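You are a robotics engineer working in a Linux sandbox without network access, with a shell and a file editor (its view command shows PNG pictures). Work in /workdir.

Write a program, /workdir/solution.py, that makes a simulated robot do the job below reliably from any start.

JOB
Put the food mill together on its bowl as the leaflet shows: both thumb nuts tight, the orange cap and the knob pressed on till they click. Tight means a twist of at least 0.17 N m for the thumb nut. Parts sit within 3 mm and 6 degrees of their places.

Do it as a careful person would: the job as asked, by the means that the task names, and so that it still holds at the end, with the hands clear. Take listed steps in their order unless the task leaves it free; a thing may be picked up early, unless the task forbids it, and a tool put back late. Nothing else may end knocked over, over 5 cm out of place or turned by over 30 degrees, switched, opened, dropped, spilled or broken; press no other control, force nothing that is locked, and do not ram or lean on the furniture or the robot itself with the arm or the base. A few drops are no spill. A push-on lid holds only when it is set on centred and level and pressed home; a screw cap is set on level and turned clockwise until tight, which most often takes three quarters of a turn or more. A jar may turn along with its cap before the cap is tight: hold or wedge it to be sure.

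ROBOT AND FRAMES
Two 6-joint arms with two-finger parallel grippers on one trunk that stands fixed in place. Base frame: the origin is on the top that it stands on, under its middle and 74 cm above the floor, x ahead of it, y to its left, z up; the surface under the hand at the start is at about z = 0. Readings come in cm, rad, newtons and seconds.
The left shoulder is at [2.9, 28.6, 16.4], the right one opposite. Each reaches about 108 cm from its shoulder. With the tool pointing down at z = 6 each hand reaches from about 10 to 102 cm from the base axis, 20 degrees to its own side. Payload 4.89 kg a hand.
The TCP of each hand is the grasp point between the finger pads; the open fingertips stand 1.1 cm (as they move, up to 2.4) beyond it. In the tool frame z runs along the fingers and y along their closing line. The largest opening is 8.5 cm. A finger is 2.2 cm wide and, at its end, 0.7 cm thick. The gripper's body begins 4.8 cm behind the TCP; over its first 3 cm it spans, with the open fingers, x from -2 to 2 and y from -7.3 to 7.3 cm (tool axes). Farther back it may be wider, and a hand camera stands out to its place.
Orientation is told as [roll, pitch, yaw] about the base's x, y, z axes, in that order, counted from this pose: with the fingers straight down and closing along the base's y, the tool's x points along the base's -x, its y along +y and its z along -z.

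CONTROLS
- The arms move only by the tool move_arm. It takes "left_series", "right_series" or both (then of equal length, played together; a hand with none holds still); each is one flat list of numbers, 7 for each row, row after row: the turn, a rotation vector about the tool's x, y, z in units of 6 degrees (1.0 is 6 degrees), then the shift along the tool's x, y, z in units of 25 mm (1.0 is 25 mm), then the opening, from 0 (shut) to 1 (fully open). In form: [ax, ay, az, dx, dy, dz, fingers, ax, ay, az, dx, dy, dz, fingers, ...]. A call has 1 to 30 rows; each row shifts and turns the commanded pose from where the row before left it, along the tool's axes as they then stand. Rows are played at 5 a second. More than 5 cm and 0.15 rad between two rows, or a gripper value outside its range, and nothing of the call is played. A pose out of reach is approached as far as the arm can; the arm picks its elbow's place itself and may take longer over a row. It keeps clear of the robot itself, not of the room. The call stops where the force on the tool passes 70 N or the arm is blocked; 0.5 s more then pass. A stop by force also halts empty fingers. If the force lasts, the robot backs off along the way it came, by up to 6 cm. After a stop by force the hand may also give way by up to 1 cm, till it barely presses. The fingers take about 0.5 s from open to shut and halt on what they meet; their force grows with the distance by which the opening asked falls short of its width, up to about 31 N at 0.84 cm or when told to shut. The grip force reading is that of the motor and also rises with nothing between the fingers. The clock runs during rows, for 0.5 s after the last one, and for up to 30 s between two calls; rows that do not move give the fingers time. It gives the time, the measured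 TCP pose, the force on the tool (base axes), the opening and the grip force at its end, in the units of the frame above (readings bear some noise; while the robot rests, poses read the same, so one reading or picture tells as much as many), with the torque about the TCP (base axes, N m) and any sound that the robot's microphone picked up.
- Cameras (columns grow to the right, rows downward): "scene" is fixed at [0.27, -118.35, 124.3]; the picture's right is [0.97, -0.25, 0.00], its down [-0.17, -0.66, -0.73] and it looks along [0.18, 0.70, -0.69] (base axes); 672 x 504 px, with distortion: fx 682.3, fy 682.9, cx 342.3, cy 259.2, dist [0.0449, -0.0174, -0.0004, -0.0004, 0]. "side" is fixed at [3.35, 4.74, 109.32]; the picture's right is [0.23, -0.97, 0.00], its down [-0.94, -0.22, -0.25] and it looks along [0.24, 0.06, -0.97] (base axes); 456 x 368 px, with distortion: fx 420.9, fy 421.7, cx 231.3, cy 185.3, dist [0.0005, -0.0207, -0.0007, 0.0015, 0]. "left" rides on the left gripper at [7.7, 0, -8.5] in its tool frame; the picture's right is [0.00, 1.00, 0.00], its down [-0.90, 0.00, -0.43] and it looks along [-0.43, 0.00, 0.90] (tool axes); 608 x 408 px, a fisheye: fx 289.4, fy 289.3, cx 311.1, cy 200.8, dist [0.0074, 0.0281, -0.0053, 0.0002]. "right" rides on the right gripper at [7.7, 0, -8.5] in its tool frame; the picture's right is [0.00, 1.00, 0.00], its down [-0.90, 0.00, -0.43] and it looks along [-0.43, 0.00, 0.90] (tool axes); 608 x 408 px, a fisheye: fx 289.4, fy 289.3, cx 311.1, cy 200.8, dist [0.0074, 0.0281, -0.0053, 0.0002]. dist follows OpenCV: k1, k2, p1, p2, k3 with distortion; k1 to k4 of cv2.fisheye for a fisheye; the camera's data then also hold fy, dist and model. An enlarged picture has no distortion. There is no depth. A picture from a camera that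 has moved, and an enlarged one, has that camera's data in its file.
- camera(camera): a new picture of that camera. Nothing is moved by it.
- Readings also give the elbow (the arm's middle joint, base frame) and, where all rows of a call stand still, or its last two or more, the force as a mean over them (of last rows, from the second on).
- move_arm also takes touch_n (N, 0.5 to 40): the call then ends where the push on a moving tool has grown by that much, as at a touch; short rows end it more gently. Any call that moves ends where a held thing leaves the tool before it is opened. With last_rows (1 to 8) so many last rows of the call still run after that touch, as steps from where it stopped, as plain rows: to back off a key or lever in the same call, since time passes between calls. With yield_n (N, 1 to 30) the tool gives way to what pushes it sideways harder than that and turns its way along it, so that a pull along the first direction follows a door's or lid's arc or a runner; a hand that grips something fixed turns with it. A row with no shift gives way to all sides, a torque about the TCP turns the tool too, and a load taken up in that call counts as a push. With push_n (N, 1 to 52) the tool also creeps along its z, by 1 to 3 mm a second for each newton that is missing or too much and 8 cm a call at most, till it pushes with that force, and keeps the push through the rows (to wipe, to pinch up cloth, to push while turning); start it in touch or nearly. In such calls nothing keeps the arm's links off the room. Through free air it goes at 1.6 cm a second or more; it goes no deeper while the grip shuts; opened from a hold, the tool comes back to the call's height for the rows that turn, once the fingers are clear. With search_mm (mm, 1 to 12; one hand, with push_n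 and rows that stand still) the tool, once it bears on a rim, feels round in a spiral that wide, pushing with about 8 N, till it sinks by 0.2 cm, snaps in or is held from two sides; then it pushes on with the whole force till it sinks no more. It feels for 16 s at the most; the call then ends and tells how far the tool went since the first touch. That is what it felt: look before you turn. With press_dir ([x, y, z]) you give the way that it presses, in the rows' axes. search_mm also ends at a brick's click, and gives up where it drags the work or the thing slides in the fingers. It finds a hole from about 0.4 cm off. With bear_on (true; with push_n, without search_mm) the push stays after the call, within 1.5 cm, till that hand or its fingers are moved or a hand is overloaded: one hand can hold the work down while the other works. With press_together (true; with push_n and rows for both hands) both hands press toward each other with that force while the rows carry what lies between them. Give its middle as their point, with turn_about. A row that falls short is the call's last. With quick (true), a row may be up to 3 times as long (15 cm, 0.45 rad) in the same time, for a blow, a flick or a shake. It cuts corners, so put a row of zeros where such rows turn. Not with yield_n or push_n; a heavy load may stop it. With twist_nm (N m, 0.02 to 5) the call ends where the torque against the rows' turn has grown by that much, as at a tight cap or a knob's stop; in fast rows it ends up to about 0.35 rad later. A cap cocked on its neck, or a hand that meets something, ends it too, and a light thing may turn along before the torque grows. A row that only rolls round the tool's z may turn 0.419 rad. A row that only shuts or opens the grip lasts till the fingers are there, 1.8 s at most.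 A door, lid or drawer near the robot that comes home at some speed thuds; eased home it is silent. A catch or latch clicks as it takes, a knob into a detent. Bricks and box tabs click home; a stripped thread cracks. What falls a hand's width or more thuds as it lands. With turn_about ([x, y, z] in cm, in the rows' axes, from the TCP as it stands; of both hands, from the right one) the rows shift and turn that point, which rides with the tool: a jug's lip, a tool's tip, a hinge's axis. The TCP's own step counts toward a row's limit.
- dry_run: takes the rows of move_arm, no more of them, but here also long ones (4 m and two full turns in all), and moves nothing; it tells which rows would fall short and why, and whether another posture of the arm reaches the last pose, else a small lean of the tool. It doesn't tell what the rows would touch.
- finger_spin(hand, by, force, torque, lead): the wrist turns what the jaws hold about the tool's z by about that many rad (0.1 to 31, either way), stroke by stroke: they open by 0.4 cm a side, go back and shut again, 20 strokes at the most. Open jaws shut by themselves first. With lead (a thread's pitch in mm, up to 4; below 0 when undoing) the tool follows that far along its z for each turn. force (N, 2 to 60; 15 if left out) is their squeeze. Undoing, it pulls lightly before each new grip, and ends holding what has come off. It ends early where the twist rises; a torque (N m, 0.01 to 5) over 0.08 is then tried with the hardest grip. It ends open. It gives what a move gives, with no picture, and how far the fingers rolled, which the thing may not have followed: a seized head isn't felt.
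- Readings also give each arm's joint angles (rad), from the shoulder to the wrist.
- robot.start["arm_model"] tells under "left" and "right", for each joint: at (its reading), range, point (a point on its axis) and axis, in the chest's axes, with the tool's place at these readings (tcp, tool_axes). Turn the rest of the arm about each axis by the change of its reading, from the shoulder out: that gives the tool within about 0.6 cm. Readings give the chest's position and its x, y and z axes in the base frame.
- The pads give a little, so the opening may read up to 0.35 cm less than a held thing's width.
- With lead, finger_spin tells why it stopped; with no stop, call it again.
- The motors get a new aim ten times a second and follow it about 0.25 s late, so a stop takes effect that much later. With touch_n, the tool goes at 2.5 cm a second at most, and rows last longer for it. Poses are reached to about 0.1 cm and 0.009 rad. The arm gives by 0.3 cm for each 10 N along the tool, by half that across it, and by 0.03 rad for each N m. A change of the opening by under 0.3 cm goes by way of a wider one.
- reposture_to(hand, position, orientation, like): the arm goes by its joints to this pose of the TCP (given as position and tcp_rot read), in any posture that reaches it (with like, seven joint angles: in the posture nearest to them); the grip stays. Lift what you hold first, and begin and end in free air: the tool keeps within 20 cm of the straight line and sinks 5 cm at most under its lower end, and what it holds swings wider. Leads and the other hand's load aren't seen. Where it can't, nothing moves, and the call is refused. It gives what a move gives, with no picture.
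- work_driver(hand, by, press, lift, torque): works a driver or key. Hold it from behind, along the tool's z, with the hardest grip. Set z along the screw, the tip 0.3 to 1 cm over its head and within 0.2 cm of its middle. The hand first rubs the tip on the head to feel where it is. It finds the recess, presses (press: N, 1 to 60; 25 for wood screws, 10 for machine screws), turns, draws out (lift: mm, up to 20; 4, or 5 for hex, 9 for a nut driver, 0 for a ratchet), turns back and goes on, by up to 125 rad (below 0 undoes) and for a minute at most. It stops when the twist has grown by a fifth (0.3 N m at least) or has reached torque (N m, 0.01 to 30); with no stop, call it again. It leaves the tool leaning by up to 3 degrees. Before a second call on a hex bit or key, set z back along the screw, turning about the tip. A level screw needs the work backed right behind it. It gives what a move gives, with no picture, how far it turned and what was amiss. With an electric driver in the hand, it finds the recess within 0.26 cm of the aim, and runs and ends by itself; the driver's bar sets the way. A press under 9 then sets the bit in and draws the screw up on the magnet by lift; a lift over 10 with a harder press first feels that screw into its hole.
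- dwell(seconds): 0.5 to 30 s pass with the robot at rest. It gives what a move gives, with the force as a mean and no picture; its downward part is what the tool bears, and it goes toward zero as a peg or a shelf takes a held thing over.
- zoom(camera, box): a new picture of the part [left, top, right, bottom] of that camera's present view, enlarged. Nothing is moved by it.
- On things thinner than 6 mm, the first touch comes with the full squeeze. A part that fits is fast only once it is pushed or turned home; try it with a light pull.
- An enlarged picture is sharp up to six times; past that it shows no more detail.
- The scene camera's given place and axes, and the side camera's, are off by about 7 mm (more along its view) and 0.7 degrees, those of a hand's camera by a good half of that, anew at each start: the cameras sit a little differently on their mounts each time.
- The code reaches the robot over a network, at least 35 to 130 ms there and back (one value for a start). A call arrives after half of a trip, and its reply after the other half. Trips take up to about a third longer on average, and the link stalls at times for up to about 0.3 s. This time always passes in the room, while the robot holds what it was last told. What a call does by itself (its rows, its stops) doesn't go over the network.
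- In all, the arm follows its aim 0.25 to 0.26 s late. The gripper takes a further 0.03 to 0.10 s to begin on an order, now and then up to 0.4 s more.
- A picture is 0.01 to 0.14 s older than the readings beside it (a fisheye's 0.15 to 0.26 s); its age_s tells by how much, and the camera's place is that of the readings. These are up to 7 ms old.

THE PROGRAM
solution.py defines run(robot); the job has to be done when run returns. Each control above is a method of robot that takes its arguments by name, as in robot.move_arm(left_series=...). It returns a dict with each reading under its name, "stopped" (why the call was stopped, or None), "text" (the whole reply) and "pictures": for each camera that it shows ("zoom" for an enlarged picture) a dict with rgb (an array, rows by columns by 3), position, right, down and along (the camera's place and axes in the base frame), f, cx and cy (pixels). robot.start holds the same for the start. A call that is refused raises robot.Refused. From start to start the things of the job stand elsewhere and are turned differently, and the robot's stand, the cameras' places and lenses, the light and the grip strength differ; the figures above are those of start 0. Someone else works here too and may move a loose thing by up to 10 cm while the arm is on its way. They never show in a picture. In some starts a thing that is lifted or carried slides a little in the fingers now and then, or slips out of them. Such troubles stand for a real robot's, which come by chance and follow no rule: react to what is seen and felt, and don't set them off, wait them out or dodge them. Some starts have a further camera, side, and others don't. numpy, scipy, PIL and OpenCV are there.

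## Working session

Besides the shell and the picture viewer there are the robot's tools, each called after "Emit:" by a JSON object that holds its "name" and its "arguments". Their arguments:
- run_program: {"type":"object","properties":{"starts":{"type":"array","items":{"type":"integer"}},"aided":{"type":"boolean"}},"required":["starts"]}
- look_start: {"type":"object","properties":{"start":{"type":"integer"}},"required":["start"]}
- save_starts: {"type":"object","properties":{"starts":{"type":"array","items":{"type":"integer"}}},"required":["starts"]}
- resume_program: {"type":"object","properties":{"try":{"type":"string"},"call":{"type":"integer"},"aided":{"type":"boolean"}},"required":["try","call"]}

Start 0 reads:
time: 0.0
left_position: [43.3, 19.5, 31.38]
left_tcp_rot: [0.0, 0.0, 0.0]
left_wrist_force: [-0.6, -0.9, 0.2]
left_wrist_torque: [-0.01, -0.01, -0.01]
left_gripper_width: 8.54
left_finger_force: 0.0
left_joint angles: [0.23, -0.182, 0.0, 1.82, 1.637, 1.571, 0.23]
left_elbow: [-1.64, 43.14, 57.99]
right_position: [44.96, -15.28, 29.08]
right_tcp_rot: [0.0, -0.002, 0.0]
right_wrist_force: [0.0, 0.1, 0.4]
right_wrist_torque: [0.01, -0.04, 0.01]
right_gripper_width: 8.52
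right_finger_force: 0.1
right_joint angles: [0.314, -0.084, 0.0, 1.794, 1.712, 1.571, 0.314]
right_elbow: [2.56, -42.54, 58.73]
chest position: [-0.01, -0.0, 16.41]
chest axes: [[1.0, 0.0, 0.0], [0.0, 1.0, 0.0], [0.0, 0.0, 1.0]]
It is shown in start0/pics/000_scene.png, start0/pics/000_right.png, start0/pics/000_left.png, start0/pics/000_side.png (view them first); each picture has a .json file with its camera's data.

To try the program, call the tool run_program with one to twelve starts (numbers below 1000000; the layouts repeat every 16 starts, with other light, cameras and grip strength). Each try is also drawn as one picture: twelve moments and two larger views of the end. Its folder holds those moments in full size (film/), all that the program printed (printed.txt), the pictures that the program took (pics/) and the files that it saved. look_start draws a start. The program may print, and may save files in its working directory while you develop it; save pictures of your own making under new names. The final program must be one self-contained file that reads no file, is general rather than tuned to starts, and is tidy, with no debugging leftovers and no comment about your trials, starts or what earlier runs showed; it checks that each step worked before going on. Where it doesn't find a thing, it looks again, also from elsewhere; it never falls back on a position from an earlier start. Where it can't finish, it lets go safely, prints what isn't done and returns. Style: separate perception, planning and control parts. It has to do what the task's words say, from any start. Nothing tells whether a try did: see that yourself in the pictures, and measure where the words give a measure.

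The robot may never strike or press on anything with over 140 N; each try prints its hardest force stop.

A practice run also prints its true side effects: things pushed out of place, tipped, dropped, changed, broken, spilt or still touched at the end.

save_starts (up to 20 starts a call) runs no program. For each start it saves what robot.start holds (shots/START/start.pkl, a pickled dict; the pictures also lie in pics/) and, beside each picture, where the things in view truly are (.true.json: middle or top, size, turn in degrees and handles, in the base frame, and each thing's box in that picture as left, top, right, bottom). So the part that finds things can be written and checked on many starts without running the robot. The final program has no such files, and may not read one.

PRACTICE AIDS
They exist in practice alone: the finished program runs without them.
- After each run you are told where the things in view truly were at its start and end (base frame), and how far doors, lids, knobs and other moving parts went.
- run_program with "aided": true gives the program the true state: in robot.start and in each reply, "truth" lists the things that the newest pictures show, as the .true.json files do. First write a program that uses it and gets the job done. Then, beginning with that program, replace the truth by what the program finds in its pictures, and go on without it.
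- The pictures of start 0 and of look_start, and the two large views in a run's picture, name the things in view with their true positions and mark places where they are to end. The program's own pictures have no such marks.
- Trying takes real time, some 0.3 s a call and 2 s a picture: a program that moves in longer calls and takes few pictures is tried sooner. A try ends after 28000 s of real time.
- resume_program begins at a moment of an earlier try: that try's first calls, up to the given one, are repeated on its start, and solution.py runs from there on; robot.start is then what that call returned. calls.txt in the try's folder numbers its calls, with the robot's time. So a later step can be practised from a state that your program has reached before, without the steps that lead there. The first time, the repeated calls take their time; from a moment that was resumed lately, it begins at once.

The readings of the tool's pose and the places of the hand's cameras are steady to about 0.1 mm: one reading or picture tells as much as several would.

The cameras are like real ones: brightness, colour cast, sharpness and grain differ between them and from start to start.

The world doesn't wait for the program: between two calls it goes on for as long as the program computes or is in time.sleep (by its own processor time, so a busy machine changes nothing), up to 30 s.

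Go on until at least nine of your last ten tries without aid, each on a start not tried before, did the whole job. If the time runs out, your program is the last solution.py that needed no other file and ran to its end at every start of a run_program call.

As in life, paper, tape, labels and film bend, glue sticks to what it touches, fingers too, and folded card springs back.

```bash
cd /workdir; ls -laR . | head -60; cat start0/pics/*.json; nproc; free -g; python3 -c "import cv2, scipy, numpy; print(cv2.__version__, scipy.__version__, numpy.__version__)"; python3 --version; pip list 2>/dev/null
```

```text
.:
total 16
drwxr-xr-x  4 agent agent 4096 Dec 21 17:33 .
drwxr-xr-x 22 root  root  4096 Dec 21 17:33 ..
drwxr-xr-x  2 agent agent 4096 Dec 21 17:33 pics
drwxr-xr-x  3 agent agent 4096 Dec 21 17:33 start0

./pics:
total 8
drwxr-xr-x 2 agent agent 4096 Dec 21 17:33 .
drwxr-xr-x 4 agent agent 4096 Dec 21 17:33 ..

./start0:
total 12
drwxr-xr-x 3 agent agent 4096 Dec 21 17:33 .
drwxr-xr-x 4 agent agent 4096 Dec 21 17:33 ..
drwxr-xr-x 2 agent agent 4096 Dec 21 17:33 pics

./start0/pics:
total 1328
drwxr-xr-x 2 agent agent   4096 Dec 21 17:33 .
drwxr-xr-x 3 agent agent   4096 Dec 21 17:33 ..
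-rw-r--r-- 1 agent agent    269 Jan  1  1970 000_left.json
-rw-r--r-- 1 agent agent 328397 Jan  1  1970 000_left.png
-rw-r--r-- 1 agent agent    264 Jan  1  1970 000_right.json
-rw-r--r-- 1 agent agent 305678 Jan  1  1970 000_right.png
-rw-r--r-- 1 agent agent    276 Jan  1  1970 000_scene.json
-rw-r--r-- 1 agent agent 442823 Jan  1  1970 000_scene.png
-rw-r--r-- 1 agent agent    273 Jan  1  1970 000_side.json
-rw-r--r-- 1 agent agent 247299 Jan  1  1970 000_side.png
{"position": [35.55, 19.56, 39.83], "right": [-0.0004, 1.0, 0.0013], "down": [0.9024, -0.0003, 0.4309], "along": [0.4309, 0.0013, -0.9024], "f": 289.4, "cx": 311.1, "cy": 200.8, "fy": 289.3, "dist": [0.0074, 0.0281, -0.0053, 0.0002], "model": "fisheye", "age_s": 0.221}{"position": [37.3, -15.33, 37.51], "right": [0.0, 1.0, 0.0025], "down": [0.9019, -0.001, 0.4319], "along": [0.4319, 0.0022, -0.9019], "f": 289.4, "cx": 311.1, "cy": 200.8, "fy": 289.3, "dist": [0.0074, 0.0281, -0.0053, 0.0002], "model": "fisheye", "age_s": 0.238}{"position": [0.27, -118.35, 124.3], "right": [0.9675, -0.2528, 0.0], "down": [-0.1736, -0.6643, -0.7271], "along": [0.1838, 0.7034, -0.6866], "f": 682.3, "cx": 342.3, "cy": 259.2, "fy": 682.9, "dist": [0.0449, -0.0174, -0.0004, -0.0004, 0], "model": "radial", "age_s": 0.138}{"position": [3.35, 4.74, 109.32], "right": [0.2269, -0.9739, 0.0], "down": [-0.9442, -0.2199, -0.2452], "along": [0.2389, 0.0556, -0.9695], "f": 420.9, "cx": 231.3, "cy": 185.3, "fy": 421.7, "dist": [0.0005, -0.0207, -0.0007, 0.0015, 0], "model": "radial", "age_s": 0.135}2
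               total        used        free      shared  buff/cache   available
Mem:               3           0           3           0           0           3
Swap:              0           0           0
4.12.0 1.16.1 2.3.5
Python 3.13.15
```

View /workdir/start0/pics/000_scene.png

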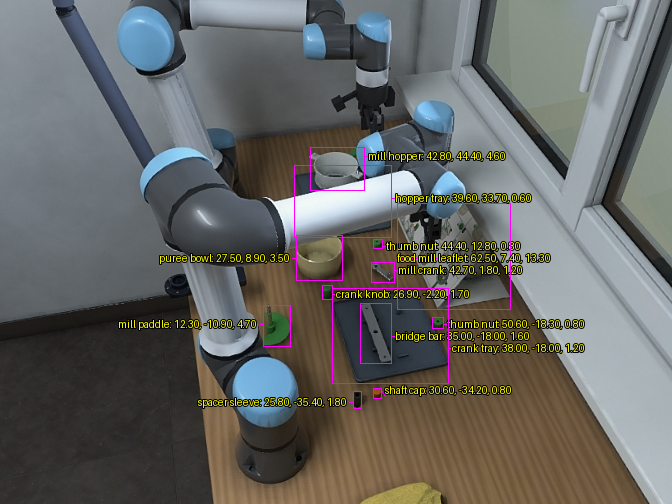

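View /workdir/start0/pics/000_right.png

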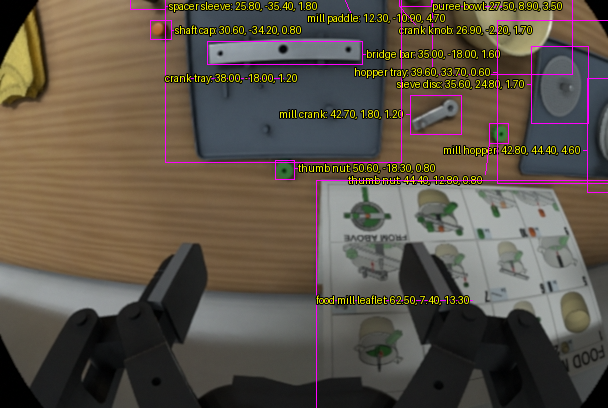

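View /workdir/start0/pics/000_left.png

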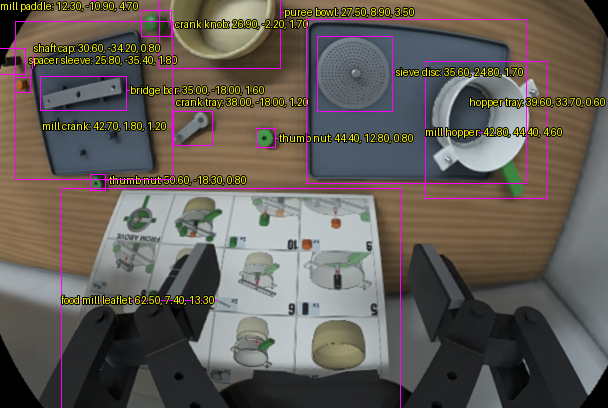

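View /workdir/start0/pics/000_side.png

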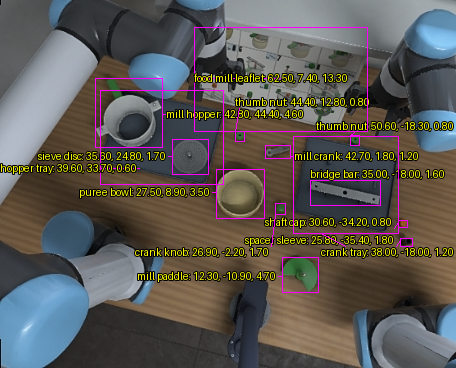

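Emit:
{"name": "save_starts", "arguments": {"starts": [0,1,2,3,4,5,6,7,8,9,10,11,12,13,14,15]}}

```text
shots/0: start.pkl, pics/000_scene.true.json, pics/000_right.true.json, pics/000_left.true.json, pics/000_side.true.json
shots/1: start.pkl, pics/000_scene.true.json, pics/000_right.true.json, pics/000_left.true.json, pics/000_side.true.json
shots/2: start.pkl, pics/000_scene.true.json, pics/000_right.true.json, pics/000_left.true.json, pics/000_side.true.json
shots/3: start.pkl, pics/000_scene.true.json, pics/000_right.true.json, pics/000_left.true.json, pics/000_side.true.json
shots/4: start.pkl, pics/000_scene.true.json, pics/000_right.true.json, pics/000_left.true.json, pics/000_side.true.json
shots/5: start.pkl, pics/000_scene.true.json, pics/000_right.true.json, pics/000_left.true.json, pics/000_side.true.json
shots/6: start.pkl, pics/000_scene.true.json, pics/000_right.true.json, pics/000_left.true.json, pics/000_side.true.json
shots/7: start.pkl, pics/000_scene.true.json, pics/000_right.true.json, pics/000_left.true.json, pics/000_side.true.json
shots/8: start.pkl, pics/000_scene.true.json, pics/000_right.true.json, pics/000_left.true.json, pics/000_side.true.json
shots/9: start.pkl, pics/000_scene.true.json, pics/000_right.true.json, pics/000_left.true.json, pics/000_side.true.json
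shots/10: start.pkl, pics/000_scene.true.json, pics/000_right.true.json, pics/000_left.true.json, pics/000_side.true.json
shots/11: start.pkl, pics/000_scene.true.json, pics/000_right.true.json, pics/000_left.true.json, pics/000_side.true.json
shots/12: start.pkl, pics/000_scene.true.json, pics/000_right.true.json, pics/000_left.true.json, pics/000_side.true.json
shots/13: start.pkl, pics/000_scene.true.json, pics/000_right.true.json, pics/000_left.true.json, pics/000_side.true.json
shots/14: start.pkl, pics/000_scene.true.json, pics/000_right.true.json, pics/000_left.true.json, pics/000_side.true.json
shots/15: start.pkl, pics/000_scene.true.json, pics/000_right.true.json, pics/000_left.true.json, pics/000_side.true.json
```

```bash
cd /workdir; ls shots/0 shots/0/pics; cat shots/0/pics/000_scene.true.json; echo; cat shots/0/pics/000_left.true.json; python3 -c "
import pickle
d=pickle.load(open('shots/0/start.pkl','rb'))
for k,v in d.items():
    if k!='pictures': print(k, repr(v))
for k,v in d['pictures'].items():
    print(k,{a:(b if a!='rgb' else b.shape) for a,b in v.items()})
"
```

```text
shots/0:
pics
start.pkl

shots/0/pics:
000_left.json
000_left.png
000_left.true.json
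000_right.json
000_right.png
000_right.true.json
000_scene.json
000_scene.png
000_scene.true.json
000_side.json
000_side.png
000_side.true.json
{"time_s": 0.0, "things": [{"name": "puree bowl", "centre": [27.5, 8.9, 3.5], "size": [12.1, 12.1, 7.0], "yaw": 100.0, "tilt": 0, "foot_top_z": [0.0, 7.0], "box": [296, 235, 342, 280]}, {"name": "mill hopper", "centre": [42.8, 44.4, 4.6], "size": [18.0, 20.2, 8.3], "yaw": 131.0, "tilt": 0, "foot_top_z": [0.4, 8.7], "box": [310, 147, 364, 190]}, {"name": "sieve disc", "centre": [35.6, 24.8, 1.7], "size": [9.8, 9.8, 2.5], "yaw": -90.0, "tilt": 0, "foot_top_z": [0.4, 2.9]}, {"name": "mill paddle", "centre": [12.3, -10.9, 4.7], "size": [6.9, 9.2, 9.4], "yaw": 161.0, "tilt": 0, "foot_top_z": [0.0, 9.4], "box": [263, 305, 290, 346]}, {"name": "spacer sleeve", "centre": [25.8, -35.4, 1.8], "size": [1.8, 1.7, 3.5], "yaw": -9.0, "tilt": 0, "foot_top_z": [0.0, 3.5], "box": [353, 391, 361, 408]}, {"name": "bridge bar", "centre": [35.0, -18.0, 1.6], "size": [18.2, 2.4, 0.6], "yaw": -90.0, "tilt": 0, "foot_top_z": [1.3, 1.9], "box": [360, 303, 391, 363]}, {"name": "mill crank", "centre": [42.7, 1.8, 1.2], "size": [6.7, 2.3, 2.8], "yaw": -59.0, "tilt": 7, "foot_top_z": [-0.6, 3.0], "box": [371, 262, 394, 282]}, {"name": "thumb nut", "centre": [50.6, -18.3, 0.8], "size": [2.4, 2.4, 1.6], "yaw": 64.0, "tilt": 0, "foot_top_z": [0.0, 1.6], "box": [432, 317, 443, 328]}, {"name": "thumb nut", "centre": [44.4, 12.8, 0.8], "size": [2.4, 2.4, 1.6], "yaw": -160.0, "tilt": 0, "foot_top_z": [0.0, 1.6], "box": [373, 239, 382, 248]}, {"name": "shaft cap", "centre": [30.6, -34.2, 0.8], "size": [1.8, 1.8, 1.6], "yaw": 89.0, "tilt": 0, "foot_top_z": [0.0, 1.6], "box": [373, 388, 381, 398]}, {"name": "crank knob", "centre": [26.9, -2.2, 1.7], "size": [2.5, 2.5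, 3.3], "yaw": 168.0, "tilt": 0, "foot_top_z": [0.0, 3.3], "box": [322, 285, 332, 299]}, {"name": "crank tray", "centre": [38.0, -18.0, 1.2], "size": [25.0, 22.0, 2.4], "yaw": -90.0, "tilt": 0, "foot_top_z": [0.0, 2.4], "box": [332, 288, 448, 383]}, {"name": "food mill leaflet", "centre": [62.5, 7.4, 13.3], "size": [42.0, 19.3, 26.5], "yaw": -91.0, "tilt": 0, "foot_top_z": [0.0, 26.5], "box": [397, 203, 510, 309]}, {"name": "hopper tray", "centre": [39.6, 33.7, 0.6], "size": [30.0, 22.0, 1.2], "yaw": -90.0, "tilt": 0, "foot_top_z": [0.0, 1.2], "box": [294, 165, 391, 237]}]}
{"time_s": 0.0, "things": [{"name": "puree bowl", "centre": [27.5, 8.9, 3.5], "size": [12.1, 12.1, 7.0], "yaw": 100.0, "tilt": 0, "foot_top_z": [0.0, 7.0], "box": [159, -47, 280, 68]}, {"name": "mill hopper", "centre": [42.8, 44.4, 4.6], "size": [18.0, 20.2, 8.3], "yaw": 131.0, "tilt": 0, "foot_top_z": [0.4, 8.7], "box": [425, 61, 547, 198]}, {"name": "sieve disc", "centre": [35.6, 24.8, 1.7], "size": [9.8, 9.8, 2.5], "yaw": -90.0, "tilt": 0, "foot_top_z": [0.4, 2.9], "box": [317, 36, 392, 111]}, {"name": "mill paddle", "centre": [12.3, -10.9, 4.7], "size": [6.9, 9.2, 9.4], "yaw": 161.0, "tilt": 0, "foot_top_z": [0.0, 9.4], "box": [37, -113, 155, -5]}, {"name": "spacer sleeve", "centre": [25.8, -35.4, 1.8], "size": [1.8, 1.7, 3.5], "yaw": -9.0, "tilt": 0, "foot_top_z": [0.0, 3.5], "box": [-2, 48, 25, 74]}, {"name": "bridge bar", "centre": [35.0, -18.0, 1.6], "size": [18.2, 2.4, 0.6], "yaw": -90.0, "tilt": 0, "foot_top_z": [1.3, 1.9], "box": [40, 76, 126, 110]}, {"name": "mill crank", "centre": [42.7, 1.8, 1.2], "size": [6.7, 2.3, 2.8], "yaw": -59.0, "tilt": 7, "foot_top_z": [-0.6, 3.0], "box": [173, 111, 212, 145]}, {"name": "thumb nut", "centre": [50.6, -18.3, 0.8], "size": [2.4, 2.4, 1.6], "yaw": 64.0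, "tilt": 0, "foot_top_z": [0.0, 1.6], "box": [90, 174, 105, 190]}, {"name": "thumb nut", "centre": [44.4, 12.8, 0.8], "size": [2.4, 2.4, 1.6], "yaw": -160.0, "tilt": 0, "foot_top_z": [0.0, 1.6], "box": [256, 128, 275, 147]}, {"name": "shaft cap", "centre": [30.6, -34.2, 0.8], "size": [1.8, 1.8, 1.6], "yaw": 89.0, "tilt": 0, "foot_top_z": [0.0, 1.6], "box": [15, 77, 30, 92]}, {"name": "crank knob", "centre": [26.9, -2.2, 1.7], "size": [2.5, 2.5, 3.3], "yaw": 168.0, "tilt": 0, "foot_top_z": [0.0, 3.3], "box": [141, 10, 171, 36]}, {"name": "crank tray", "centre": [38.0, -18.0, 1.2], "size": [25.0, 22.0, 2.4], "yaw": -90.0, "tilt": 0, "foot_top_z": [0.0, 2.4], "box": [15, 21, 172, 179]}, {"name": "food mill leaflet", "centre": [62.5, 7.4, 13.3], "size": [42.0, 19.3, 26.5], "yaw": -91.0, "tilt": 0, "foot_top_z": [0.0, 26.5], "box": [61, 188, 400, 410]}, {"name": "hopper tray", "centre": [39.6, 33.7, 0.6], "size": [30.0, 22.0, 1.2], "yaw": -90.0, "tilt": 0, "foot_top_z": [0.0, 1.2], "box": [306, 19, 526, 183]}]}stopped None
text 'time: 0.0\nleft_position: [43.3, 19.5, 31.38]\nleft_tcp_rot: [0.0, 0.0, 0.0]\nleft_wrist_force: [-0.6, -0.9, 0.2]\nleft_wrist_torque: [-0.01, -0.01, -0.01]\nleft_gripper_width: 8.54\nleft_finger_force: 0.0\nleft_joint angles: [0.23, -0.182, 0.0, 1.82, 1.637, 1.571, 0.23]\nleft_elbow: [-1.64, 43.14, 57.99]\nright_position: [44.96, -15.28, 29.08]\nright_tcp_rot: [0.0, -0.002, 0.0]\nright_wrist_force: [0.0, 0.1, 0.4]\nright_wrist_torque: [0.01, -0.04, 0.01]\nright_gripper_width: 8.52\nright_finger_force: 0.1\nright_joint angles: [0.314, -0.084, 0.0, 1.794, 1.712, 1.571, 0.314]\nright_elbow: [2.56, -42.54, 58.73]\nchest position: [-0.01, -0.0, 16.41]\nchest axes: [[1.0, 0.0, 0.0], [0.0, 1.0, 0.0], [0.0, 0.0, 1.0]]'
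time 0.0
left_position [43.3, 19.5, 31.38]
left_tcp_rot [0.0, 0.0, 0.0]
left_wrist_force [-0.6, -0.9, 0.2]
left_wrist_torque [-0.01, -0.01, -0.01]
left_gripper_width 8.54
left_finger_force 0.0
left_joint angles [0.23, -0.182, 0.0, 1.82, 1.637, 1.571, 0.23]
left_elbow [-1.64, 43.14, 57.99]
right_position [44.96, -15.28, 29.08]
right_tcp_rot [0.0, -0.002, 0.0]
right_wrist_force [0.0, 0.1, 0.4]
right_wrist_torque [0.01, -0.04, 0.01]
right_gripper_width 8.52
right_finger_force 0.1
right_joint angles [0.314, -0.084, 0.0, 1.794, 1.712, 1.571, 0.314]
right_elbow [2.56, -42.54, 58.73]
chest position [-0.01, -0.0, 16.41]
chest axes [[1.0, 0.0, 0.0], [0.0, 1.0, 0.0], [0.0, 0.0, 1.0]]
arm_model {'left': {'at': [0.23003, -0.18204, 0.0, 1.81951, 1.63782, 1.57045, 0.23021], 'range': [[-2.96706, 2.96706], [-1.65806, 1.95477], [0.0, 0.0], [0.03491, 2.86234], [-1.15192, 4.76475], [-2.96706, 2.96706], [-3.05433, 3.05433]], 'point': [[6.0, 42.0, 0.0], [2.85, 28.56, 0.0], [2.85, 28.56, 0.0], [-1.65, 43.07, 41.8], [36.43, 34.16, 39.19], [33.54, 21.79, 39.19], [43.28, 19.51, 29.19]], 'axis': [[0.0, 0.0, -1.0], [0.2279, 0.9737, 0.0], [0.0, 0.0, 0.0], [0.2279, 0.9737, 0.0], [-0.2279, -0.9737, 0.0], [0.9737, -0.2279, 0.0003], [-0.0002, 0.0004, 1.0]], 'slides': [False, False, False, False, False, False, False], 'tcp': [43.28, 19.5, 14.98], 'tool_axes': [[-1.0, -0.0003, -0.0002], [-0.0003, 1.0, -0.0004], [0.0002, -0.0004, -1.0]]}, 'right': {'at': [0.31346, -0.0836, 0.0, 1.79507, 1.71304, 1.5708, 0.31346], 'range': [[-2.96706, 2.96706], [-1.65806, 1.95477], [0.0, 0.0], [0.03491, 2.86234], [-1.15192, 4.76475], [-2.96706, 2.96706], [-3.05433, 3.05433]], 'point': [[6.0, -42.0, 0.0], [1.74, -28.87, 0.0], [1.74, -28.87, 0.0], [2.41, -42.43, 42.36], [39.33, -30.46, 36.86], [35.41, -18.38, 36.86], [44.94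, -15.29, 26.88]], 'axis': [[0.0, 0.0, 1.0], [-0.3084, 0.9513, 0.0], [0.0, 0.0, 0.0], [-0.3084, 0.9513, 0.0], [0.3084, -0.9513, 0.0], [-0.9513, -0.3084, -0.0016], [0.0016, 0.0005, -1.0]], 'slides': [False, False, False, False, False, False, False], 'tcp': [44.96, -15.28, 12.68], 'tool_axes': [[-1.0, -0.0001, -0.0016], [-0.0001, 1.0, 0.0005], [0.0016, 0.0005, -1.0]]}}
scene {'position': array([   0.27, -118.35,  124.3 ]), 'right': array([ 0.9675, -0.2528,  0.    ]), 'down': array([-0.1736, -0.6643, -0.7271]), 'along': array([ 0.1838,  0.7034, -0.6866]), 'f': 682.3, 'cx': 342.3, 'cy': 259.2, 'fy': 682.9, 'dist': array([ 0.0449, -0.0174, -0.0004, -0.0004,  0.    ]), 'model': 'radial', 'age_s': 0.138, 'rgb': (504, 672, 3)}
right {'position': array([ 37.3 , -15.33,  37.51]), 'right': array([0.    , 1.    , 0.0025]), 'down': array([ 0.9019, -0.001 ,  0.4319]), 'along': array([ 0.4319,  0.0022, -0.9019]), 'f': 289.4, 'cx': 311.1, 'cy': 200.8, 'fy': 289.3, 'dist': array([ 0.0074,  0.0281, -0.0053,  0.0002]), 'model': 'fisheye', 'age_s': 0.238, 'rgb': (408, 608, 3)}
left {'position': array([35.55, 19.56, 39.83]), 'right': array([-4.0e-04,  1.0e+00,  1.3e-03]), 'down': array([ 9.024e-01, -3.000e-04,  4.309e-01]), 'along': array([ 0.4309,  0.0013, -0.9024]), 'f': 289.4, 'cx': 311.1, 'cy': 200.8, 'fy': 289.3, 'dist': array([ 0.0074,  0.0281, -0.0053,  0.0002]), 'model': 'fisheye', 'age_s': 0.221, 'rgb': (408, 608, 3)}
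side {'position': array([  3.35,   4.74, 109.32]), 'right': array([ 0.2269, -0.9739,  0.    ]), 'down': array([-0.9442, -0.2199, -0.2452]), 'along': array([ 0.2389,  0.0556, -0.9695]), 'f': 420.9, 'cx': 231.3, 'cy': 185.3, 'fy': 421.7, 'dist': array([ 0.0005, -0.0207, -0.0007,  0.0015,  0.    ]), 'model': 'radial', 'age_s': 0.135, 'rgb': (368, 456, 3)}
```

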